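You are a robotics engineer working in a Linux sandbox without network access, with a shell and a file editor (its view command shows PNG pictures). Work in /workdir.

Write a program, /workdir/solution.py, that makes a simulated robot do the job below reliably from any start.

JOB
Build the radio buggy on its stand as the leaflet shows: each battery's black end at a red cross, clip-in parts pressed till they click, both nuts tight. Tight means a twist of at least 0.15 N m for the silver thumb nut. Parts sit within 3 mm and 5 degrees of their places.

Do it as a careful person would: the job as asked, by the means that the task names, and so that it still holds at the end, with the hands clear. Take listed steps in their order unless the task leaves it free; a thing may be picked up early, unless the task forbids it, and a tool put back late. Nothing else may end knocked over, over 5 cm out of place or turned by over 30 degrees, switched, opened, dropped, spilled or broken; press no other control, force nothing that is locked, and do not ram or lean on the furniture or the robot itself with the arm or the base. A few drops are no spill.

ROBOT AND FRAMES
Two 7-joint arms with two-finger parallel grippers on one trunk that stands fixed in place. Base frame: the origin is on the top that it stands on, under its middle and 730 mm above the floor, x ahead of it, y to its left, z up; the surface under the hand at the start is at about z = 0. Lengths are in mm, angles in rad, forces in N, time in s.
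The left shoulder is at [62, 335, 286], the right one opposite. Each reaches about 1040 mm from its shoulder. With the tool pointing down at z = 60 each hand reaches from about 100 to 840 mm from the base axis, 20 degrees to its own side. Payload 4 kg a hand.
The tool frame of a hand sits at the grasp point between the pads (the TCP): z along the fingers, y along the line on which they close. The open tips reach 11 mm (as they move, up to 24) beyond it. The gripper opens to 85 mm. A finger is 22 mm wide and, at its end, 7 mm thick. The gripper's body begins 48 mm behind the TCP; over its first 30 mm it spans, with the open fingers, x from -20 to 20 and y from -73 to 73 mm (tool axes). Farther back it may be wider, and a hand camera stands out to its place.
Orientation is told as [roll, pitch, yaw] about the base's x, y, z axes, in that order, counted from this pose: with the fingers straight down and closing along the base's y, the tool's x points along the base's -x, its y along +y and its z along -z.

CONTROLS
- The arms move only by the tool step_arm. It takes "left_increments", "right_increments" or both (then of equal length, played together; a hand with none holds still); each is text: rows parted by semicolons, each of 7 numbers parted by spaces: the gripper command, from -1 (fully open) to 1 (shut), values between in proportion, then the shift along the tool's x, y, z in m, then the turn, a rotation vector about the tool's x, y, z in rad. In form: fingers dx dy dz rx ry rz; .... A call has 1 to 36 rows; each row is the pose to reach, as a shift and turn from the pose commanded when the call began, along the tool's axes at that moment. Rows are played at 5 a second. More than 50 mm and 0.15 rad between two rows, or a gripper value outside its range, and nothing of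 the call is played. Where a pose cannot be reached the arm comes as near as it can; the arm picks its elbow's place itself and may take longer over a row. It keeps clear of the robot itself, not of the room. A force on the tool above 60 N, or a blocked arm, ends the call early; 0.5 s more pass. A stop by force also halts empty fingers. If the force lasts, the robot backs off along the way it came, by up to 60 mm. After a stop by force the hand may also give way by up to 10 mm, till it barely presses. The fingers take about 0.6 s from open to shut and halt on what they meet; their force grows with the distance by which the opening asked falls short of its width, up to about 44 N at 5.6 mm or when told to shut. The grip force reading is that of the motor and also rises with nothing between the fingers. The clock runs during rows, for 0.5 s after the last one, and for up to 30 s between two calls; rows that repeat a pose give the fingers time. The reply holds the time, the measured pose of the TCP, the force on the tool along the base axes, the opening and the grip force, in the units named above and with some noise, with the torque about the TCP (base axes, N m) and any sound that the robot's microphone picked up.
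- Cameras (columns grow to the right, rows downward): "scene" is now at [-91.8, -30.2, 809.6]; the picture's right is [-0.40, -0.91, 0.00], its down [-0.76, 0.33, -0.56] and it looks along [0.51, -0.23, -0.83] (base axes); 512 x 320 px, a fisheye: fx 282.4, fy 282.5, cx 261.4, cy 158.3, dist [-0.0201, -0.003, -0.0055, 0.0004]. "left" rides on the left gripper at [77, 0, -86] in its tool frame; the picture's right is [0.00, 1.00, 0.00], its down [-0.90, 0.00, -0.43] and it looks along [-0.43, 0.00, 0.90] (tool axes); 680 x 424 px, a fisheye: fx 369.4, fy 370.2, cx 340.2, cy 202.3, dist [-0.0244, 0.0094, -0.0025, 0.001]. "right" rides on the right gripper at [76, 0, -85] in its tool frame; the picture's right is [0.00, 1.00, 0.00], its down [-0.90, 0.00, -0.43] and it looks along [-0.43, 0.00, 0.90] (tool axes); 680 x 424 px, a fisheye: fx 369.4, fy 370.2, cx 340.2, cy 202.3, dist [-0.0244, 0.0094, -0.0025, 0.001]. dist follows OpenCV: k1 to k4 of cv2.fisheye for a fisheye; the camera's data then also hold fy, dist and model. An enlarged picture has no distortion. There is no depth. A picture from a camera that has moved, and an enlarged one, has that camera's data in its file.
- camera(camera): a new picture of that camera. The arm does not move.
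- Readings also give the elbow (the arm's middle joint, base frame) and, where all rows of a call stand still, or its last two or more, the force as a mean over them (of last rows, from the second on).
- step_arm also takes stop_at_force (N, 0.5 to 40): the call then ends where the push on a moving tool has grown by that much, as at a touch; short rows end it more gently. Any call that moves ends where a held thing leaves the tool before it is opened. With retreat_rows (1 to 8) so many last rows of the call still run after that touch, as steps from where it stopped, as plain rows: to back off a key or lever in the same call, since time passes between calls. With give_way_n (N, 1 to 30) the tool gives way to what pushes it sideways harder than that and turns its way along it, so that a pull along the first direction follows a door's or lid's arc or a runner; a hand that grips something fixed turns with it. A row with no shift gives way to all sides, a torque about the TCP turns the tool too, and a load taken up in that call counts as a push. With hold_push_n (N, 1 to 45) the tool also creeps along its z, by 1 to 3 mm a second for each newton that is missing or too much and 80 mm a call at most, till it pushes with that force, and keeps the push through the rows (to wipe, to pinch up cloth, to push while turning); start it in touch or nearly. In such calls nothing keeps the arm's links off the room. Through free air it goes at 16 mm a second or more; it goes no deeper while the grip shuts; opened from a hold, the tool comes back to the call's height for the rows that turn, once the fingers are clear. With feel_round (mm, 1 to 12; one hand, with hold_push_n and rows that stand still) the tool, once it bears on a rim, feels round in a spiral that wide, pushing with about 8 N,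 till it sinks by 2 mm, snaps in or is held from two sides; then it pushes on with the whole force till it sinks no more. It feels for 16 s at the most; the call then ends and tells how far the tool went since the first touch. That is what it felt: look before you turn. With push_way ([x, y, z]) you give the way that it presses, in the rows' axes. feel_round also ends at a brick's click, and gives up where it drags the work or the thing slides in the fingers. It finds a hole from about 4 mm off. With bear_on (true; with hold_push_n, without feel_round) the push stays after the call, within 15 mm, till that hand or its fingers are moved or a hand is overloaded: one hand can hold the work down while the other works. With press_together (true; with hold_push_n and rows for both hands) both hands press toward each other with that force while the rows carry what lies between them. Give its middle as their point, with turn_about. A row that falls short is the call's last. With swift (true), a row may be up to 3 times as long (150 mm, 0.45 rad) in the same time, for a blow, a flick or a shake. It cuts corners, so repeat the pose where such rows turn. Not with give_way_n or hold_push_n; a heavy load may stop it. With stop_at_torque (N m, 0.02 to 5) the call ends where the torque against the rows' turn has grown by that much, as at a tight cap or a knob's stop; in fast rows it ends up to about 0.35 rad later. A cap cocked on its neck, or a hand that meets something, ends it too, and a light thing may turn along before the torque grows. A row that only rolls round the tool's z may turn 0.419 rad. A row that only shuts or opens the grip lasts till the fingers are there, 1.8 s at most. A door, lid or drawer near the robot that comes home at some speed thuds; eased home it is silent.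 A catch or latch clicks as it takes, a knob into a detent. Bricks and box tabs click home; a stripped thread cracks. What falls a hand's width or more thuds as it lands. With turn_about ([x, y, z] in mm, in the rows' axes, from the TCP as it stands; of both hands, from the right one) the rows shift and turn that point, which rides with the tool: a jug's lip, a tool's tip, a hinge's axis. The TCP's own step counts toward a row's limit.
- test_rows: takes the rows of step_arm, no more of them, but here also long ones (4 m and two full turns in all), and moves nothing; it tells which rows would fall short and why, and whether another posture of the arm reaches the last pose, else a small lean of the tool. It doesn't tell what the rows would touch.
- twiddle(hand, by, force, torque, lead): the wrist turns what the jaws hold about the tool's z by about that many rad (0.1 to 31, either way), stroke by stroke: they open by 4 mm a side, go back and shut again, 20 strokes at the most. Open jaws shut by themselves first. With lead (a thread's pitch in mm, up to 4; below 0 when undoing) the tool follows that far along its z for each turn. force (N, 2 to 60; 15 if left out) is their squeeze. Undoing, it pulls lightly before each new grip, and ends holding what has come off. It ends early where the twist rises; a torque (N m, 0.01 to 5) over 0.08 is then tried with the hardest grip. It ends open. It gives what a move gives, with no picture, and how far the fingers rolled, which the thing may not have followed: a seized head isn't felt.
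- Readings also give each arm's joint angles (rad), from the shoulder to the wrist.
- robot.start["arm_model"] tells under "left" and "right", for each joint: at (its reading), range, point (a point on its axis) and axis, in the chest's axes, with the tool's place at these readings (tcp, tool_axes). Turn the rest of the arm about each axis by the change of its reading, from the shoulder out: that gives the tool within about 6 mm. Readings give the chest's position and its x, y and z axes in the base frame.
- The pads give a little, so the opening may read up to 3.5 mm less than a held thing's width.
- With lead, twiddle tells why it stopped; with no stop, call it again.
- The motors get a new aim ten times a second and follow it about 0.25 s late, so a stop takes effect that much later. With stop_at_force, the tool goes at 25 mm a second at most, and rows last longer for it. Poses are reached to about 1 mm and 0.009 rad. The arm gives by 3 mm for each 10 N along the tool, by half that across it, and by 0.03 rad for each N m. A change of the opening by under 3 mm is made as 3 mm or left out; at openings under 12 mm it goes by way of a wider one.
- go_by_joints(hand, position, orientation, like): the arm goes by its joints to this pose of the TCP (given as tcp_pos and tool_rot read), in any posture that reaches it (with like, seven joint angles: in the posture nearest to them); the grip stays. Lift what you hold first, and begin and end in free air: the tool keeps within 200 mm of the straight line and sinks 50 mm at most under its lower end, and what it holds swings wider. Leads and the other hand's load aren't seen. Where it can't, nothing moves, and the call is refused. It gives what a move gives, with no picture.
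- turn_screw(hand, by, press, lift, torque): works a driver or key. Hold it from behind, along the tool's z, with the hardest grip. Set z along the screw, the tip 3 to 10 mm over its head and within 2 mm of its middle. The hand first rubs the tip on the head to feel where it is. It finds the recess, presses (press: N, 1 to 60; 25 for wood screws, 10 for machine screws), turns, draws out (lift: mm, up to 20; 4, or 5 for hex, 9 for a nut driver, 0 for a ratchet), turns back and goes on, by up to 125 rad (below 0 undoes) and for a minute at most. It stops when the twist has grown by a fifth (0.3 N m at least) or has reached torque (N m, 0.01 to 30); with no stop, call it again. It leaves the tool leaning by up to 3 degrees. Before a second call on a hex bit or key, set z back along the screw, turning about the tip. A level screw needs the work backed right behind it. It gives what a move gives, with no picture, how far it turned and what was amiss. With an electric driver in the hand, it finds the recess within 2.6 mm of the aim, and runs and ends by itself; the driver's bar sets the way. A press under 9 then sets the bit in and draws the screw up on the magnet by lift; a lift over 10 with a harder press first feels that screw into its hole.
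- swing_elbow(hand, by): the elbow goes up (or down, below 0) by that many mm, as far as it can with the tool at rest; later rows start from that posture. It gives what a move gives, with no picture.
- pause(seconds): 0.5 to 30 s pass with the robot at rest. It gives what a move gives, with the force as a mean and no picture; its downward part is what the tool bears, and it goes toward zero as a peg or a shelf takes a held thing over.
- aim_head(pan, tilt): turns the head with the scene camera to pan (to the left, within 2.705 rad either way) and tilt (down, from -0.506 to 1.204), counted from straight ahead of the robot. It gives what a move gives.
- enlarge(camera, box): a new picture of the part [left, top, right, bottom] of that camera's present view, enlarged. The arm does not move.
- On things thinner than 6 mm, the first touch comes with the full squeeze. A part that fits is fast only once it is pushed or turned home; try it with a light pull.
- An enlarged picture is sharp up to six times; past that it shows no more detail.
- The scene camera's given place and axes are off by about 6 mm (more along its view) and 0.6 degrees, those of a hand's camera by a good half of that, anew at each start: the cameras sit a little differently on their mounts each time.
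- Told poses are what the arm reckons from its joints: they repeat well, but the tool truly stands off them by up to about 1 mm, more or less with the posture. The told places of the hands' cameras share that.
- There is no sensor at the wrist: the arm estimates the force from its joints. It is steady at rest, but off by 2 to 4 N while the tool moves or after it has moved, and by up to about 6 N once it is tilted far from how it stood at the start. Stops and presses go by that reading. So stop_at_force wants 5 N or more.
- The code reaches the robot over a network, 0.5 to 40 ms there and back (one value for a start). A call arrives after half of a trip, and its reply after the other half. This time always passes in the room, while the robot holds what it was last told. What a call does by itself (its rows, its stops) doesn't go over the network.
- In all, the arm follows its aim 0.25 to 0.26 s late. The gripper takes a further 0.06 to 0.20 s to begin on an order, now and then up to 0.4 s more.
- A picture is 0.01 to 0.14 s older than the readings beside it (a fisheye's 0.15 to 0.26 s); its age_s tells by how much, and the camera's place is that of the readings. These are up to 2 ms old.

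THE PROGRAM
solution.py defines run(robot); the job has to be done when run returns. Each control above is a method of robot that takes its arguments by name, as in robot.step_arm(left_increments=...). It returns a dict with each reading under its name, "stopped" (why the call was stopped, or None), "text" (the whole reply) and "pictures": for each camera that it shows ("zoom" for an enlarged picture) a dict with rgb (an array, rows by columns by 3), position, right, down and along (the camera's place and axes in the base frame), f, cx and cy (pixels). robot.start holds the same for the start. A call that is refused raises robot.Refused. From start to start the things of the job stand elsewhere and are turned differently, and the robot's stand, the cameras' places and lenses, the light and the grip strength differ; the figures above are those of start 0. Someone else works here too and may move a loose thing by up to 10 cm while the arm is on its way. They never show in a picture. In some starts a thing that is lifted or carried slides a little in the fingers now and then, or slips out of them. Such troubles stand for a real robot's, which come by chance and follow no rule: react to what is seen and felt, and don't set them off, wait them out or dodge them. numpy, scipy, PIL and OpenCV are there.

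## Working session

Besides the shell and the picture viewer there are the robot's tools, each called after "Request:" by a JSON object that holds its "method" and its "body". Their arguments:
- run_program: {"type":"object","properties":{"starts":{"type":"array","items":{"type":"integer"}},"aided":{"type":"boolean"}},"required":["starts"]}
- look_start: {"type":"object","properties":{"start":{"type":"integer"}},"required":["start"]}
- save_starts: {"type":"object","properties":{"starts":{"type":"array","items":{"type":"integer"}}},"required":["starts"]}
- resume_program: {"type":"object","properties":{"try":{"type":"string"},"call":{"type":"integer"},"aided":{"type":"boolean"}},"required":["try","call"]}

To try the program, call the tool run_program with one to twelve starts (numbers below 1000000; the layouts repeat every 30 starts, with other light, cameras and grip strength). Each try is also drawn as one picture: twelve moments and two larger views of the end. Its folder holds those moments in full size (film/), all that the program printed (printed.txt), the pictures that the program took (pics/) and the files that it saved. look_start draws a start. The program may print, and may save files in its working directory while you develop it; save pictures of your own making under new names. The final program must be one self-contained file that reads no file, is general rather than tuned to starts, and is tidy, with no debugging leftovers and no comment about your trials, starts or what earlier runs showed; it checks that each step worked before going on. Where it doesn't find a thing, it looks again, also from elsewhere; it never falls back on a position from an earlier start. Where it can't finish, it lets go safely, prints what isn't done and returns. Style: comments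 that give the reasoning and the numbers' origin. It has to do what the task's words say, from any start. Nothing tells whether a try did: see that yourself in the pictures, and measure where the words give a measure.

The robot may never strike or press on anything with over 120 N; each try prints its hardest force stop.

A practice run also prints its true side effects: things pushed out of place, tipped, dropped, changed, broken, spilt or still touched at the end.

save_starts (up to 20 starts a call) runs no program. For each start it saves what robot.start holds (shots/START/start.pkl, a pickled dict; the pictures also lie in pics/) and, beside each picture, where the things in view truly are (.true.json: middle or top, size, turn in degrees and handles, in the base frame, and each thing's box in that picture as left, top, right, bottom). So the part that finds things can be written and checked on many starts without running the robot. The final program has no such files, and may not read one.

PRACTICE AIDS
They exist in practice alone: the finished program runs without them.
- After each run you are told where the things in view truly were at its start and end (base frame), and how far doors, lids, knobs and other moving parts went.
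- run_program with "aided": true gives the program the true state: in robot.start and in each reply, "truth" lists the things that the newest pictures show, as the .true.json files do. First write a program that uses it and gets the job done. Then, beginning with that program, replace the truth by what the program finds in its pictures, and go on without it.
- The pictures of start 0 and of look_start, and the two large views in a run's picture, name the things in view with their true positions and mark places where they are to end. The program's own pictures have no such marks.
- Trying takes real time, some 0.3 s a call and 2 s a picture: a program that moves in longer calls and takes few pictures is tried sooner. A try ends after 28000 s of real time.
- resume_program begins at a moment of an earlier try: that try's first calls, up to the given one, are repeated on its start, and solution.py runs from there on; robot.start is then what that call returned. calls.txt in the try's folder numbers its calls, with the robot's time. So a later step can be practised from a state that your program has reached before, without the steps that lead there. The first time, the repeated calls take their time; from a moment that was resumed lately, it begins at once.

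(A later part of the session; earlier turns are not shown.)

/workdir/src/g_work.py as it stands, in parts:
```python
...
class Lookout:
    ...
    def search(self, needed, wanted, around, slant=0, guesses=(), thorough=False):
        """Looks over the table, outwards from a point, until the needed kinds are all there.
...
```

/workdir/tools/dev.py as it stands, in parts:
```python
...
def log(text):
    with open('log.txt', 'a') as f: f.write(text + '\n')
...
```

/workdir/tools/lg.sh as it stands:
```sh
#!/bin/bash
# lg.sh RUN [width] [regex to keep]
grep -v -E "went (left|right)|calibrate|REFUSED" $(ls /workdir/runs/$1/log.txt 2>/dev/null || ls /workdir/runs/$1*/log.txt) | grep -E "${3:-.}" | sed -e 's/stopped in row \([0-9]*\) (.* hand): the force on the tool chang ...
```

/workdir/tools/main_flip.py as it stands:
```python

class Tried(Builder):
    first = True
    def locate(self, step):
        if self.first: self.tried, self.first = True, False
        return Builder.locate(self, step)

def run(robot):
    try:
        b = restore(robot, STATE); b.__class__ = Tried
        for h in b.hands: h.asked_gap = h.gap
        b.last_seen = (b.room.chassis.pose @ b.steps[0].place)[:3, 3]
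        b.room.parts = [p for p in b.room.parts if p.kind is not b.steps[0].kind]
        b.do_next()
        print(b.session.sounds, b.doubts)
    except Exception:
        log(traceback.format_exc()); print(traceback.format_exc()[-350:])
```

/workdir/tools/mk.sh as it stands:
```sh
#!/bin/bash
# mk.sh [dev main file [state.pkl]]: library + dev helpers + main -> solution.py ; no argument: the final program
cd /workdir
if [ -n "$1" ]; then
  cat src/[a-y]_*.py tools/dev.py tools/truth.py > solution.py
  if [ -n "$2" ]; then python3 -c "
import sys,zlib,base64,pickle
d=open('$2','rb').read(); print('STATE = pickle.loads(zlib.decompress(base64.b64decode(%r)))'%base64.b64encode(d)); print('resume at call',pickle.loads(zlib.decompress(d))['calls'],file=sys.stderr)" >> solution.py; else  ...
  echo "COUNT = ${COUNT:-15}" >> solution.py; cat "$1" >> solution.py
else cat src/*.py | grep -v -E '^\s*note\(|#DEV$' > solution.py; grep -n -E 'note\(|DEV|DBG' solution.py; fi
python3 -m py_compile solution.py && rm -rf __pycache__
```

Request:
{"method": "resume_program", "body": {"try": "041_start12", "call": 75}}

```text
start 12: the program ran to its end; ended at 379 s after 50 calls; force stops 0; side effects: none; picture: runs/047_start12/film.png
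truly, at the start (base frame, mm): geared rear axle middle [174.0, -38.0, 24.0], turned -96.0 degrees; plain front axle middle [265.0, 144.0, 24.0], turned -91.0 degrees; buggy body middle [432.0, -606.0, 16.0], turned -152.0 degrees; toy motor middle [383.0, 294.0, 8.0], turned -75.0 degrees; gearbox cover middle [192.0, 230.0, 14.0], turned -82.0 degrees; axle clamp middle [354.0, 52.0, 11.0], turned 141.0 degrees; orange battery middle [458.0, 215.0, 7.0], turned 168.0 degrees; orange battery middle [533.0, 121.0, 7.0], turned -26.0 degrees; orange battery middle [434.0, 33.0, 17.0], turned -119.0 degrees; radio receiver middle [410.0, -266.0, 9.0], turned 86.0 degrees; buggy bumper middle [433.0, -123.0, 7.0], turned 156.0 degrees; silver thumb nut middle [350.0, -360.0, 14.0], turned 19.0 degrees; silver thumb nut middle [224.0, -366.0, 14.0], turned 126.0 degrees; buggy aerial middle [450.0, -445.0, 58.0], turned -90.0 degrees; buggy wing middle [366.0, -444.0, 12.0], turned 165.0 degrees; buggy leaflet middle [602.0, -141.0, 133.0], turned -92.0 degrees
truly, at the end (base frame, mm): geared rear axle middle [174.0, -38.0, 24.0], turned -96.0 degrees; plain front axle middle [265.0, 144.0, 24.0], turned -91.0 degrees; buggy body middle [432.0, -606.0, 16.0], turned -152.0 degrees; toy motor middle [308.0, -84.0, 45.0], turned -90.0 degrees; gearbox cover middle [192.0, 230.0, 14.0], turned -82.0 degrees; axle clamp middle [354.0, 52.0, 11.0], turned 141.0 degrees; orange battery middle [458.0, 215.0, 7.0], turned 168.0 degrees; orange battery middle [533.0, 121.0, 7.0], turned -26.0 degrees; orange battery middle [434.0, 33.0, 17.0], turned -119.0 degrees; radio receiver middle [410.0, -266.0, 9.0], turned 86.0 degrees; buggy bumper middle [433.0, -123.0, 7.0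], turned 156.0 degrees; silver thumb nut middle [350.0, -360.0, 14.0], turned 19.0 degrees; silver thumb nut middle [224.0, -366.0, 14.0], turned 126.0 degrees; buggy aerial middle [450.0, -445.0, 58.0], turned -90.0 degrees; buggy wing middle [366.0, -444.0, 12.0], turned 165.0 degrees; buggy chassis middle [310.0, -150.0, 54.0], turned -90.0 degrees
```

```bash
cd /workdir; tools/lg.sh 047_start12 140 "plan|heard|pushed|placed|approach|roll|inspect|TROUBLE|pressed|in hand"; tools/mk.sh tools/main_flip.py runs/043_start31/state_0.pkl
```

```text
77 inspect motor motor(383,294,7)0.85
77 plan motor left 6.16 False 0.00 0.00 1
80 roll 0.00 0.00 True
80 approach 0.93 1.06 0.01 2.11
85 in hand [0.96 0.99 0.99 0.99] [0. 0. 0.] [0. -0. -0.]
85 roll 0.00 0.00 True
89 in hand [0.93 0.97 0.97 0.97] [0.05 0.12 -0.08] [-0.07 0.01 -0.22]
89 roll 4.00 0.00 True
93 plan motor left 4.08 True 1.05 0.53 1
99 roll 0.00 0.00 True
99 approach 0.94 0.78 0.00 -0.15
104 in hand [0.89 0.94 0.94 0.94] [0.04 -0.16 0.17] [-0.11 0.01 0.2]
104 roll 0.00 0.00 True
109 in hand [0.92 0.91 0.9 0.9] [0. 0. 0.] [0. 0. -0.]
109 roll 0.00 0.00 True
112 <step_arm> heard: snap
112 pushed [0.43 -0.58 -3.01] [-2.8 6.2 26.7]
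114 <step_arm> heard: pop
116 placed 0.85 [-0.15 0.16 -0.5] 0.90 1.20
122 <step_arm> heard: snap
122 pressed 27 [-0.38 -1.9 -0.48] [-4.6 5.7 26.9]
124 placed 0.92 [-0.12 0.15 0.24] 0.92 0resume at call 77
```

Request:
{"method": "resume_program", "body": {"try": "043_start31", "call": 176}}

```text
start 31: the program ran to its end; ended at 1125 s after 256 calls; force stops 0; side effects: none; picture: runs/048_start31/film.png
truly, at the start (base frame, mm): geared rear axle middle [198.0, 87.0, 24.0], turned -101.0 degrees; plain front axle middle [281.0, 329.0, 24.0], turned -82.0 degrees; buggy body middle [202.0, -174.0, 16.0], turned -75.0 degrees; toy motor middle [236.0, 431.0, 8.0], turned 20.0 degrees; gearbox cover middle [504.0, 425.0, 14.0], turned -129.0 degrees; axle clamp middle [366.0, 420.0, 11.0], turned -1.0 degrees; orange battery middle [420.0, 295.0, 19.0], turned 55.0 degrees; orange battery middle [539.0, 218.0, 7.0], turned 101.0 degrees; orange battery middle [451.0, 178.0, 17.0], turned 30.0 degrees; radio receiver middle [237.0, -345.0, 9.0], turned -63.0 degrees; buggy bumper middle [310.0, -374.0, 7.0], turned -10.0 degrees; silver thumb nut middle [454.0, -123.0, 14.0], turned 90.0 degrees; silver thumb nut middle [300.0, -291.0, 14.0], turned 162.0 degrees; buggy aerial middle [450.0, -295.0, 58.0], turned -90.0 degrees; buggy wing middle [525.0, -399.0, 12.0], turned -47.0 degrees; buggy leaflet middle [614.0, -45.0, 133.0], turned -91.0 degrees
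truly, at the end (base frame, mm): geared rear axle middle [198.0, 87.0, 24.0], turned -101.0 degrees; plain front axle middle [281.0, 329.0, 24.0], turned -82.0 degrees; buggy body middle [202.0, -174.0, 16.0], turned -75.0 degrees; toy motor middle [309.0, 66.0, 45.0], turned -92.0 degrees; gearbox cover middle [504.0, 425.0, 14.0], turned -129.0 degrees; axle clamp middle [366.0, 420.0, 11.0], turned -1.0 degrees; orange battery middle [420.0, 295.0, 19.0], turned 55.0 degrees; orange battery middle [539.0, 218.0, 7.0], turned 101.0 degrees; orange battery middle [451.0, 178.0, 17.0], turned 30.0 degrees; radio receiver middle [237.0, -345.0, 9.0], turned -63.0 degrees; buggy bumper middle [310.0, -374.0, 7.0], turned -10.0 degrees; silver thumb nut middle [454.0, -123.0, 14.0], turned 90.0 degrees; silver thumb nut middle [300.0, -291.0, 14.0], turned 162.0 degrees; buggy aerial middle [450.0, -295.0, 58.0], turned -90.0 degrees; buggy wing middle [525.0, -399.0, 12.0], turned -47.0 degrees; buggy chassis middle [310.0, 0.0, 54.0], turned -90.0 degrees
motor: it does not click, so it is turned over
motor: stopped (left hand): the held thing left the tool; the commanded pose is now the measured one
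motor: there was no way to grip it
motor: stopped (left hand): the held thing left the tool; the commanded pose is now the measured one
['snap'] []
```

```bash
cd /workdir; tools/lg.sh 048_start31 140 "plan|heard|pushed|placed|approach|roll|inspect|TROUBLE|pressed|settle"; tools/mk.sh tools/main_flip.py runs/043_start77/state_8.pkl
```

```text
89 inspect motor motor(307,64,45)0.77
98 settle motor(307,65,45)0.94 [-32.23 -1.05 -3.61]
98 plan motor right 0.86 True 0.56 0.00 1
104 roll -2.00 0.00 True
104 approach 0.89 1.41 0.02 -11.11
104 plan motor right 1.09 True 0.30 0.26 1
107 roll -6.00 0.19 True
107 approach 0.97 1.16 0.01 1.88
112 roll 0.00 0.00 True
117 roll -16.00 0.02 True
120 pushed [0.62 1. -0.91] [-3.7 -6.6 25.7]
122 roll -2.00 0.00 True
125 pushed [0.06 0.87 -1.05] [-5.6 -5.2 26.4]
129 placed 0.87 [0.87 0.33 -0.2] 0.96 1.20
135 pressed 27 [0.41 3.66 -0.04] [-4.7 -3. 26.8]
137 placed 0.93 [0.15 0.05 -0.4] 0.96 1.20
141 pressed 40 [0.41 3.56 -0.24] [-7.5 -6.6 39.2]
143 placed 0.92 [0.11 0.02 -0.38] 0.96 1.20
147 pressed 40 [0.01 3.56 -0.14] [-6.6 -6.8 39.5]
149 placed 0.92 [0.08 0.01 -0.24] 0.95 1.20
149 TROUBLE motor it does not click, so it is turned over
155 inspect motor motor(308,64,46)0.90
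162 settle motor(308,65,44)0.94 [7.51 -0.9 -1.06]
162 plan motor right 47.22 False 0.14 0.00 1
168 roll 0.00 0.00 True
168 approach 0.96 0.40 0.01 1.17
173 roll 0.00 0.00 True
177 roll -26.00 0.01 True
181 plan motor right 9.09 False 0.52 1.05 1
186 roll -6.00 0.71 True
186 approach 0.96 4.24 0.11 -0.33
191 roll -2.00 0.00 True
197 roll 0.00 0.00 True
201 plan motor left 3.13 True 0.79 0.79 1
209 roll 2.00 0.00 True
209 approach 0.98 0.90 0.02 1.09
214 roll 0.00 0.00 True
216 TROUBLE motor stopped (left hand): the held thing left the tool; the commanded pose is now the measured one
222 inspect motor motor(339,135,8)0.91
232 settle motor(341,136,9)0.84 [-38.15 -17.69 -0.37]
237 TROUBLE motor there was no way to grip it
241 inspect motor motor(339,142,7)0.92
243 settle level motor(339,142,8)0.92
243 plan motor left 5.18 False 0.00 0.00 2
246 roll 0.00 0.00 True
246 approach 0.98 0.56 0.01 3.78
259 plan motor left 3.13 True 0.79 0.79 1
263 roll 2.00 0.00 True
263 approach 0.99 1.62 0.01 0.77
268 roll 0.00 0.00 True
270 TROUBLE motor stopped (left hand): the held thing left the tool; the commanded pose is now the measured one
276 inspect motor motor(264,17,7)0.93
278 settle level motor(264,17,7)0.93
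278 plan motor right 5.35 False 0.01 0.00 1
286 roll 62.00 0.06 True
286 approach 0.82 1.37 0.00 2.60
291 roll 0.00 0.00 True
293 roll 2.00 0.00 True
297 plan motor right 3.12 True 0.79 0.79 1
300 roll 2.00 0.00 True
300 approach 0.97 0.73 0.00 1.63
305 roll -2.00 0.00 True
312 roll 10.00 0.20 True
315 pushed [0.32 0.27 0.21] [-2.3 -5. 26.8]
317 roll 10.00 0.18 True
320 pushed [0.45 0.16 0.15] [0.3 -3.6 27.3]
324 placed 0.95 [0.22 0.12 0.07] 0.98 1.20
331 <step_arm> heard: snap
331 pressed 27 [0.31 2.26 0.06] [-5.1 -5.9 26.6]
333 placed 0.94 [-0.21 0.19 0.17] 0.95 0resume at call 510
```

Request:
{"method": "resume_program", "body": {"try": "043_start77", "call": 569}}

```text
start 77: the program ran to its end; ended at 1979 s after 167 calls; force stops 0; side effects: none; picture: runs/049_start77/film.png
truly, at the start (base frame, mm): geared rear axle middle [235.0, 28.0, 24.0], turned -80.0 degrees; plain front axle middle [127.0, 150.0, 24.0], turned -91.0 degrees; buggy body middle [143.0, -479.0, 16.0], turned -90.0 degrees; toy motor middle [51.0, 249.0, 8.0], turned -49.0 degrees; gearbox cover middle [214.0, 363.0, 14.0], turned -64.0 degrees; axle clamp middle [410.0, 291.0, 11.0], turned 74.0 degrees; orange battery middle [247.0, 116.0, 7.0], turned 126.0 degrees; orange battery middle [367.0, 10.0, 13.0], turned 88.0 degrees; orange battery middle [310.0, -126.0, 7.0], turned -169.0 degrees; radio receiver middle [291.0, -230.0, 9.0], turned 122.0 degrees; buggy bumper middle [-48.0, -341.0, 7.0], turned -168.0 degrees; silver thumb nut middle [340.0, -382.0, 24.0], turned 86.0 degrees; silver thumb nut middle [480.0, -479.0, 14.0], turned 63.0 degrees; buggy aerial middle [350.0, -445.0, 58.0], turned -90.0 degrees; buggy wing middle [284.0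, -472.0, 12.0], turned 170.0 degrees; buggy leaflet middle [502.0, -189.0, 133.0], turned -88.0 degrees
truly, at the end (base frame, mm): geared rear axle middle [334.0, 33.0, 30.0], turned -14.0 degrees; plain front axle middle [209.0, -231.0, 45.0], turned -90.0 degrees; buggy body middle [143.0, -479.0, 16.0], turned -90.0 degrees; toy motor middle [208.0, -83.0, 45.0], turned -88.0 degrees; gearbox cover middle [256.0, 26.0, 23.0], turned 71.0 degrees; axle clamp middle [210.0, -232.0, 44.0], turned -90.0 degrees; orange battery middle [210.0, -142.0, 39.0], turned -91.0 degrees; orange battery middle [367.0, 10.0, 13.0], turned 87.0 degrees; orange battery middle [193.0, -142.0, 39.0], turned -90.0 degrees; radio receiver middle [341.0, -190.0, 9.0], turned 120.0 degrees; buggy bumper middle [210.0, -264.0, 39.0], turned -90.0 degrees; silver thumb nut middle [340.0, -382.0, 24.0], turned 86.0 degrees; silver thumb nut middle [480.0, -479.0, 14.0], turned 63.0 degrees; buggy aerial middle [350.0, -445.0, 58.0], turned -90.0 degrees; buggy wing middle [284.0, -472.0, 12.0], turned 170.0 degrees; buggy chassis middle [210.0, -150.0, 54.0], turned -90.0 degrees
bumper: it cannot be made out between the fingers
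bumper: it does not click, so it is turned over
['snap'] []
```

```bash
cd /workdir; tools/lg.sh 049_start77 140 "plan|heard|pushed|placed|approach|roll|inspect|TROUBLE|pressed|settle|grasp|down"
```

```text
522 settle bumper(212,-84,60)0.18 [-23.25 15.72 -170.73]
531 settle bumper(220,-231,31)0.05 [-44.18 9.14 -163.63]
535 inspect bumper bumper(403,-473,7)0.92 nut(480,-479,14)0.85 aerial(349,-445,57)0.86
535 plan bumper right 3.24 False 0.26 0.26 1
538 approach 0.94 0.54 0.01 1.04
541 grasp False 62.00 62 [0.47 0.18 -0.46] [0. -1.5 -0.3]
548 TROUBLE bumper it cannot be made out between the fingers
558 inspect bumper bumper(406,-472,7)0.97 nut(481,-479,14)0.83 aerial(350,-444,57)0.91
560 settle level bumper(406,-472,5)0.97
560 plan bumper right 3.43 False 0.26 0.26 1
563 approach 1.00 0.41 0.00 0.03
566 grasp False 62.00 62 [-0.07 0.16 -0.12] [-1.4 -1.4 -1.4]
577 plan bumper left 0.46 True 0.00 0.01 1
585 approach 0.96 1.41 0.01 -0.22
588 grasp False 62.00 62 [-0.12 0.01 -0.4] [1.8 2.7 -0.5]
597 down False [0.11 0.12 -0.77] [0.5 2.3 3.3]
598 pushed [0.11 -0.08 -1.17] [-1.9 12.5 26.9]
602 down False [0.18 -0.43 0.05] [1.1 2.3 3.4]
603 pushed [0.08 -1.13 -0.15] [-1.2 11.6 27.7]
607 placed 0.87 [-0.03 0.55 -0.69] 0.88 1.20
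612 pressed 27 [0.35 -0.89 -0.63] [-2.7 10.6 27.5]
614 placed 0.89 [-0.13 0.87 -0.61] 0.90 1.20
619 pressed 40 [0.55 -1.59 -0.53] [-3.4 17.5 39.5]
621 placed 0.89 [-0.18 0.53 -0.76] 0.92 1.20
626 pressed 40 [0.85 -1.79 -0.63] [-2. 16.5 40.2]
628 placed 0.91 [0.04 0.95 -0.9] 0.88 1.20
628 TROUBLE bumper it does not click, so it is turned over
634 inspect bumper bumper(211,-265,38)0.95
636 settle level bumper(211,-265,40)0.95
636 plan bumper right 5.82 False 1.06 0.52 1
639 approach 0.88 0.61 0.02 0.42
642 grasp False 62.00 62 [0.11 -0.06 -0.57] [-0.6 -4.6 -0.3]
653 plan bumper right 2.38 True 0.52 1.05 1
659 approach 0.97 2.56 0.01 6.26
662 grasp False 62.00 62 [0.61 0.89 -0.12] [-2.6 -0.2 0.]
672 down True [0.36 -0. 1.09] [0.7 -2.2 0.9]
673 <step_arm> heard: snap
673 pushed [0.06 0.2 -0.71] [2.3 -12.2 27.]
677 placed 0.92 [0.31 0.44 0.04] 0.94 0
```

```bash
cd /workdir; cat > /tmp/slips.py <<'E'
import glob,re,collections
n=collections.Counter(); s=collections.Counter(); ex=[]
for f in sorted(glob.glob('/workdir/runs/0[34][0-9]_*/log.txt')):
    cur=None; k=0; forced=False
    for l in open(f):
        w=l.split()
        if len(w)>3 and w[2]=='plan': m=re.search(r'plan (.*?) (left|right) (\S+) (True|False) (\S+) (\S+) (\d)',l); plan=m and m.groups()
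        if len(w)>3 and w[2]=='grasp' and w[3]=='False' and float(w[4])>3 and plan: cur=plan; n[cur[0],cur[6]]+=1; k+=1; forced=False; c0=int(w[0])
        if ' DROP ' in l: forced=True
        if 'TROUBLE' in l and ('left the tool' in l or 'slipped out' in l) and cur and not forced:
            s[cur[0],cur[6]]+=1; ex.append((f[14:-8],k,cur,int(w[0])-c0)); cur=None
for k in sorted(n): print(k,n[k],s[k])
for e in ex: print(e)
E
python3 /tmp/slips.py
```

```text
('aerial', '1') 30 0
('axle clamp', '0') 53 0
('axle clamp', '1') 1 0
('battery', '0') 1 0
('battery', '1') 113 6
('body', '1') 38 0
('bumper', '0') 3 0
('bumper', '1') 45 1
('front axle', '0') 35 0
('gearbox cover', '0') 63 0
('gearbox cover', '1') 5 0
('motor', '0') 1 1
('motor', '1') 88 5
('motor', '2') 11 0
('rear axle', '0') 40 1
('receiver', '0') 4 0
('receiver', '1') 35 2
('receiver', '2') 2 0
('thumb nut', '1') 65 2
('wing', '1') 102 1
('034_start17', 10, ('battery', 'right', '0.86', 'True', '0.29', '0.00', '1'), 3)
('034_start17', 12, ('battery', 'left', '0.16', 'True', '0.01', '0.00', '1'), 4)
('035_start11', 10, ('battery', 'left', '0.35', 'True', '0.00', '0.00', '1'), 3)
('037_start47', 8, ('battery', 'left', '0.08', 'True', '0.00', '0.00', '1'), 4)
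('037_start47', 10, ('battery', 'right', '0.16', 'True', '0.00', '0.00', '1'), 1)
('040_start3', 1, ('motor', 'left', '3.13', 'True', '0.79', '0.78', '1'), 3)
('040_start3', 14, ('receiver', 'left', '2.58', 'True', '1.05', '0.52', '1'), 5)
('040_start3', 22, ('wing', 'left', '1.92', 'True', '0.28', '1.05', '1'), 4)
('041_start12', 11, ('receiver', 'left', '0.10', 'True', '0.00', '0.01', '1'), 3)
('042_start16', 3, ('rear axle', 'right', '1.59', 'True', '0.26', '0.01', '0'), 1)
('042_start16', 14, ('thumb nut', 'left', '0.09', 'True', '0.01', '0.01', '1'), 3)
('043_start31', 11, ('battery', 'left', '1.20', 'True', '0.01', '0.00', '1'), 4)
('043_start31', 17, ('thumb nut', 'left', '0.07', 'True', '0.01', '0.00', '1'), 3)
('043_start77', 15, ('bumper', 'right', '4.96', 'False', '0.52', '0.52', '1'), 8)
('044_start41', 2, ('motor', 'left', '3.13', 'True', '0.79', '0.78', '1'), 3)
('044_start77', 2, ('motor', 'left', '3.21', 'True', '1.05', '0.52', '1'), 8)
('044_start77', 3, ('motor', 'left', '2.88', 'False', '0.34', '0.00', '0'), 4)
('048_start31', 4, ('motor', 'left', '3.13', 'True', '0.79', '0.79', '1'), 4)
('048_start31', 6, ('motor', 'left', '3.13', 'True', '0.79', '0.79', '1'), 4)
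```

```bash
cd /workdir && tools/mk.sh; python3 /tmp/lint.py; wc -l solution.py; ls runs | tail -20
```

```text
unused def run
unused global run
2641 solution.py
041_start14
041_start33
041_start9
042_start15
042_start16
042_start19
042_start64
043_start31
043_start32
043_start41
043_start77
044_start41
044_start43
044_start46
044_start77
045_start31
046_start31
047_start12
048_start31
049_start77
```

Request:
{"method": "run_program", "body": {"starts": [77,41,12,31]}}

```text
start 77: the program ran to its end; ended at 2288 s after 737 calls; force stops 0; side effects: none; picture: runs/050_start77/film.png
truly, at the start (base frame, mm): geared rear axle middle [235.0, 28.0, 24.0], turned -80.0 degrees; plain front axle middle [127.0, 150.0, 24.0], turned -91.0 degrees; buggy body middle [143.0, -479.0, 16.0], turned -90.0 degrees; toy motor middle [51.0, 249.0, 8.0], turned -49.0 degrees; gearbox cover middle [214.0, 363.0, 14.0], turned -64.0 degrees; axle clamp middle [410.0, 291.0, 11.0], turned 74.0 degrees; orange battery middle [247.0, 116.0, 7.0], turned 126.0 degrees; orange battery middle [367.0, 10.0, 13.0], turned 88.0 degrees; orange battery middle [310.0, -126.0, 7.0], turned -169.0 degrees; radio receiver middle [291.0, -230.0, 9.0], turned 122.0 degrees; buggy bumper middle [-48.0, -341.0, 7.0], turned -168.0 degrees; silver thumb nut middle [340.0, -382.0, 24.0], turned 86.0 degrees; silver thumb nut middle [480.0, -479.0, 14.0], turned 63.0 degrees; buggy aerial middle [350.0, -445.0, 58.0], turned -90.0 degrees; buggy wing middle [284.0, -472.0, 12.0], turned 170.0 degrees; buggy leaflet middle [502.0, -189.0, 133.0], turned -88.0 degrees
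truly, at the end (base frame, mm): geared rear axle middle [210.0, -69.0, 45.0], turned -90.0 degrees; plain front axle middle [210.0, -233.0, 45.0], turned -90.0 degrees; buggy body middle [210.0, -160.0, 68.0], turned -91.0 degrees; toy motor middle [208.0, -84.0, 45.0], turned -90.0 degrees; gearbox cover middle [210.0, -74.0, 47.0], turned 90.0 degrees; axle clamp middle [209.0, -232.0, 44.0], turned -90.0 degrees; orange battery middle [210.0, -142.0, 39.0], turned -91.0 degrees; orange battery middle [228.0, -142.0, 39.0], turned -90.0 degrees; orange battery middle [192.0, -142.0, 39.0], turned -90.0 degrees; radio receiver middle [210.0, -188.0, 41.0], turned 90.0 degrees; silver thumb nut middle [210.0, -106.0, 81.0], turned -56.0 degrees; silver thumb nut middle [210.0, -210.0, 81.0], turned -98.0 degrees; buggy aerial middle [224.0, -76.0, 114.0], turned 44.0 degrees; buggy wing middle [210.0, -40.0, 65.0], turned 89.0 degrees
front axle: the receiver was in the way
battery: stopped (right hand): the held thing left the tool; the commanded pose is now the measured one
battery: the fingers missed it
thumb nut: it has slipped out
The buggy is built.

start 41: the program ran to its end; ended at 1775 s after 601 calls; force stops 0; side effects: none; picture: runs/050_start41/film.png
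truly, at the start (base frame, mm): geared rear axle middle [207.0, 131.0, 24.0], turned -80.0 degrees; plain front axle middle [295.0, 261.0, 24.0], turned -106.0 degrees; buggy body middle [240.0, -361.0, 16.0], turned -60.0 degrees; toy motor middle [146.0, 259.0, 8.0], turned 11.0 degrees; gearbox cover middle [459.0, 332.0, 14.0], turned -4.0 degrees; axle clamp middle [181.0, 334.0, 11.0], turned 113.0 degrees; orange battery middle [440.0, 250.0, 17.0], turned 0.0 degrees; orange battery middle [382.0, 94.0, 7.0], turned -18.0 degrees; orange battery middle [324.0, 170.0, 7.0], turned -180.0 degrees; radio receiver middle [362.0, -329.0, 9.0], turned -149.0 degrees; buggy bumper middle [396.0, -41.0, 7.0], turned -86.0 degrees; silver thumb nut middle [423.0, -155.0, 14.0], turned -149.0 degrees; silver thumb nut middle [630.0, -344.0, 14.0], turned 92.0 degrees; buggy aerial middle [450.0, -345.0, 58.0], turned -90.0 degrees; buggy wing middle [208.0, -149.0, 12.0], turned 173.0 degrees; buggy leaflet middle [600.0, -90.0, 133.0], turned -84.0 degrees
truly, at the end (base frame, mm): geared rear axle middle [310.0, 33.0, 45.0], turned -89.0 degrees; plain front axle middle [310.0, -131.0, 45.0], turned 91.0 degrees; buggy body middle [311.0, -58.0, 68.0], turned -90.0 degrees; toy motor middle [308.0, 17.0, 45.0], turned -90.0 degrees; gearbox cover middle [310.0, 27.0, 47.0], turned 90.0 degrees; axle clamp middle [310.0, -131.0, 44.0], turned 91.0 degrees; orange battery middle [310.0, -41.0, 39.0], turned -90.0 degrees; orange battery middle [292.0, -41.0, 39.0], turned -90.0 degrees; orange battery middle [328.0, -41.0, 39.0], turned -90.0 degrees; radio receiver middle [310.0, -87.0, 41.0], turned 90.0 degrees; buggy bumper middle [310.0, -164.0, 39.0],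 turned -90.0 degrees; silver thumb nut middle [310.0, -5.0, 81.0], turned 86.0 degrees; silver thumb nut middle [310.0, -109.0, 81.0], turned 164.0 degrees; buggy aerial middle [324.0, 27.0, 114.0], turned 180.0 degrees; buggy wing middle [310.0, 61.0, 65.0], turned 90.0 degrees
rear axle: it has slipped out
front axle: the wing was in the way
The buggy is built.

start 12: the program ran to its end; ended at 1830 s after 589 calls; force stops 0; side effects: none; picture: runs/050_start12/film.png
truly, at the start (base frame, mm): geared rear axle middle [174.0, -38.0, 24.0], turned -96.0 degrees; plain front axle middle [265.0, 144.0, 24.0], turned -91.0 degrees; buggy body middle [432.0, -606.0, 16.0], turned -152.0 degrees; toy motor middle [383.0, 294.0, 8.0], turned -75.0 degrees; gearbox cover middle [192.0, 230.0, 14.0], turned -82.0 degrees; axle clamp middle [354.0, 52.0, 11.0], turned 141.0 degrees; orange battery middle [458.0, 215.0, 7.0], turned 168.0 degrees; orange battery middle [533.0, 121.0, 7.0], turned -26.0 degrees; orange battery middle [434.0, 33.0, 17.0], turned -119.0 degrees; radio receiver middle [410.0, -266.0, 9.0], turned 86.0 degrees; buggy bumper middle [433.0, -123.0, 7.0], turned 156.0 degrees; silver thumb nut middle [350.0, -360.0, 14.0], turned 19.0 degrees; silver thumb nut middle [224.0, -366.0, 14.0], turned 126.0 degrees; buggy aerial middle [450.0, -445.0, 58.0], turned -90.0 degrees; buggy wing middle [366.0, -444.0, 12.0], turned 165.0 degrees; buggy leaflet middle [602.0, -141.0, 133.0], turned -92.0 degrees
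truly, at the end (base frame, mm): geared rear axle middle [311.0, -68.0, 45.0], turned -90.0 degrees; plain front axle middle [310.0, -231.0, 45.0], turned -91.0 degrees; buggy body middle [311.0, -159.0, 68.0], turned -91.0 degrees; toy motor middle [309.0, -83.0, 45.0], turned -89.0 degrees; gearbox cover middle [311.0, -74.0, 47.0], turned 90.0 degrees; axle clamp middle [309.0, -232.0, 44.0], turned -91.0 degrees; orange battery middle [310.0, -142.0, 39.0], turned -91.0 degrees; orange battery middle [328.0, -142.0, 39.0], turned -91.0 degrees; orange battery middle [292.0, -142.0, 39.0], turned -91.0 degrees; radio receiver middle [310.0, -188.0, 41.0], turned 89.0 degrees; buggy bumper middle [309.0, -264.0, 39.0], turned -91.0 degrees; silver thumb nut middle [311.0, -106.0, 81.0], turned -107.0 degrees; silver thumb nut middle [309.0, -210.0, 81.0], turned 84.0 degrees; buggy aerial middle [324.0, -74.0, 114.0], turned -13.0 degrees; buggy wing middle [311.0, -39.0, 65.0], turned 89.0 degrees
front axle: it does not lie as it did
front axle: the receiver was in the way
body: stopped (right hand): the held thing left the tool; the commanded pose is now the measured one
The buggy is built.

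start 31: the program ran to its end; ended at 1632 s after 555 calls; force stops 0; side effects: none; picture: runs/050_start31/film.png
truly, at the start (base frame, mm): geared rear axle middle [198.0, 87.0, 24.0], turned -101.0 degrees; plain front axle middle [281.0, 329.0, 24.0], turned -82.0 degrees; buggy body middle [202.0, -174.0, 16.0], turned -75.0 degrees; toy motor middle [236.0, 431.0, 8.0], turned 20.0 degrees; gearbox cover middle [504.0, 425.0, 14.0], turned -129.0 degrees; axle clamp middle [366.0, 420.0, 11.0], turned -1.0 degrees; orange battery middle [420.0, 295.0, 19.0], turned 55.0 degrees; orange battery middle [539.0, 218.0, 7.0], turned 101.0 degrees; orange battery middle [451.0, 178.0, 17.0], turned 30.0 degrees; radio receiver middle [237.0, -345.0, 9.0], turned -63.0 degrees; buggy bumper middle [310.0, -374.0, 7.0], turned -10.0 degrees; silver thumb nut middle [454.0, -123.0, 14.0], turned 90.0 degrees; silver thumb nut middle [300.0, -291.0, 14.0], turned 162.0 degrees; buggy aerial middle [450.0, -295.0, 58.0], turned -90.0 degrees; buggy wing middle [525.0, -399.0, 12.0], turned -47.0 degrees; buggy leaflet middle [614.0, -45.0, 133.0], turned -91.0 degrees
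truly, at the end (base frame, mm): geared rear axle middle [312.0, 82.0, 45.0], turned -91.0 degrees; plain front axle middle [309.0, -82.0, 45.0], turned 89.0 degrees; buggy body middle [311.0, -9.0, 68.0], turned -91.0 degrees; toy motor middle [309.0, 66.0, 45.0], turned -90.0 degrees; gearbox cover middle [311.0, 76.0, 47.0], turned 90.0 degrees; axle clamp middle [309.0, -82.0, 44.0], turned -91.0 degrees; orange battery middle [310.0, 8.0, 39.0], turned -90.0 degrees; orange battery middle [328.0, 7.0, 39.0], turned -90.0 degrees; orange battery middle [292.0, 8.0, 39.0], turned -91.0 degrees; buggy bumper middle [309.0, -115.0, 39.0], turned -90.0 degrees; silver thumb nut middle [310.0, 44.0, 81.0], turned -74.0 degrees; silver thumb nut middle [309.0, -60.0, 81.0], turned 26.0 degrees; buggy aerial middle [325.0, 76.0, 114.0], turned -59.0 degrees; buggy wing middle [311.0, 110.0, 65.0], turned -91.0 degrees
The buggy is built.
```

View /workdir/runs/050_start77/film.png

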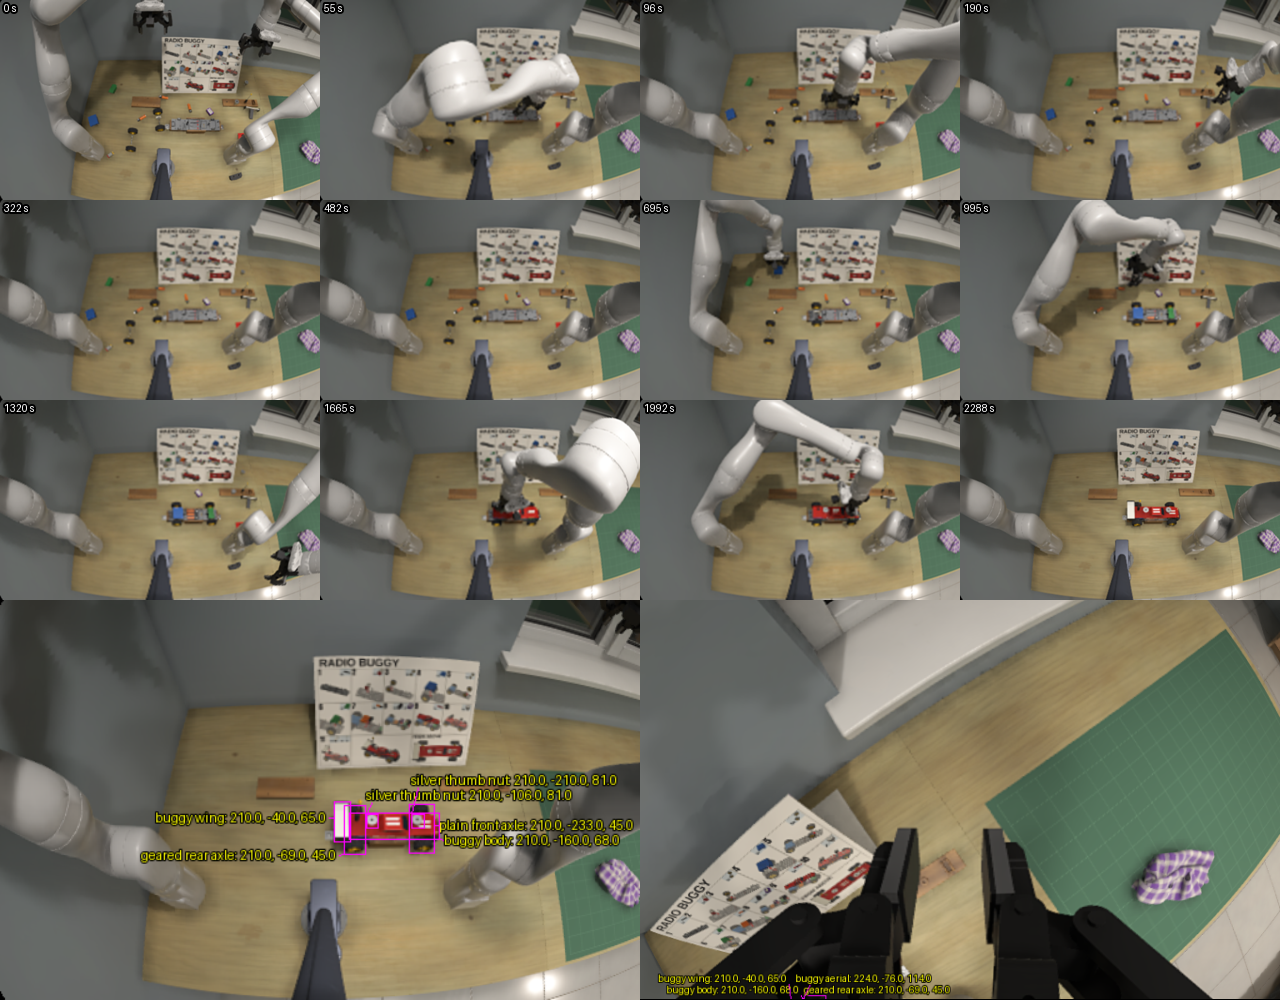

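```bash
cd /workdir && ls runs/050_start77 runs/050_start77/film; for r in 77 41 12 31; do echo == $r; grep -c . runs/050_start$r/calls.txt; grep -i -o "snap\|pop\|thud\|click\|crack" runs/050_start$r/calls.txt | sort | uniq -c; done; head -5 runs/050_start77/calls.txt | cut -c1-400
```

```text
runs/050_start77:
calls.txt
film
film.png
pics
printed.txt
solution.py

runs/050_start77/film:
00_0s.png
01_55s.png
02_96s.png
03_190s.png
04_322s.png
05_482s.png
06_695s.png
07_995s.png
08_1320s.png
09_1665s.png
10_1992s.png
11_2288s.png
== 77
737
== 41
601
== 12
589
== 31
554
1 1.1 s aim_head
2 1.1 s enlarge
3 1.1 s enlarge
4 1.2 s enlarge
5 1.2 s enlarge
```

```bash
cd /workdir && cat src/z_main.py; grep -n "doubt" solution.py
```

```text
def run(robot):
    builder = Builder(robot)
    try:
        builder.prepare()
        while builder.steps:
            builder.do_next()
    except Exception as trouble:    # whatever it is, the hands still have to let go and get clear
        print(f'Stopped: {trouble}. Not fitted: {", ".join(kind.name for kind in builder.wanted)}.')
    else:
        print('The buggy is built.', *builder.doubts, sep='\n')
    try:
        builder.recover()
        builder.lookout.park()
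    except (Trouble, robot.Refused) as trouble:
        print(f'The arms could not be parked: {trouble}.')
699:def fit(views, thing, others, doubt, reaches=(3, 1.2, 0.6), axes=None):
702:    doubt: how far its middle may be off and how far it may be turned, along the given axes (the base's by default).
711:    stiffness = basis @ np.diag(np.r_[doubt, 0.2] ** -2) @ basis.T
1734:def lying_doubt(part, shift_, turn_):
1749:        part.support = fit(top.views, part, room.things, lying_doubt(part, 2, 0.05), (3, 1.5, 0.8))
1808:    doubt = 0.5, 0.5, 0.5, 0.003, 0.003, 0.003
1809:    return np.mean([fit([view], Thing(thing.solid, thing.pose), others, doubt, (1.5, 0.7)) for view in views])
1816:    fit(views, level, others, lying_doubt(part, 2, 0.05))
2167:        self.doubts = []        # what could not be made sure of
2334:        support = fit([view], part, room.things, lying_doubt(part, 3, 0.05), (5, 2.5, 1.2, 0.6))
2390:            held, doubt = Thing(solid, before), (slide, 0.3, slide, 0.006, 0.001 if spins else twist, 0.006)
2391:            better = fit([view], held, others, doubt, (*reach, 1.2, 0.6), hand.pose)
2568:            self.doubts.append(f'the {step.kind.name} is pressed into its place, but no click was heard')
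2636:        print('The buggy is built.', *builder.doubts, sep='\n')
```

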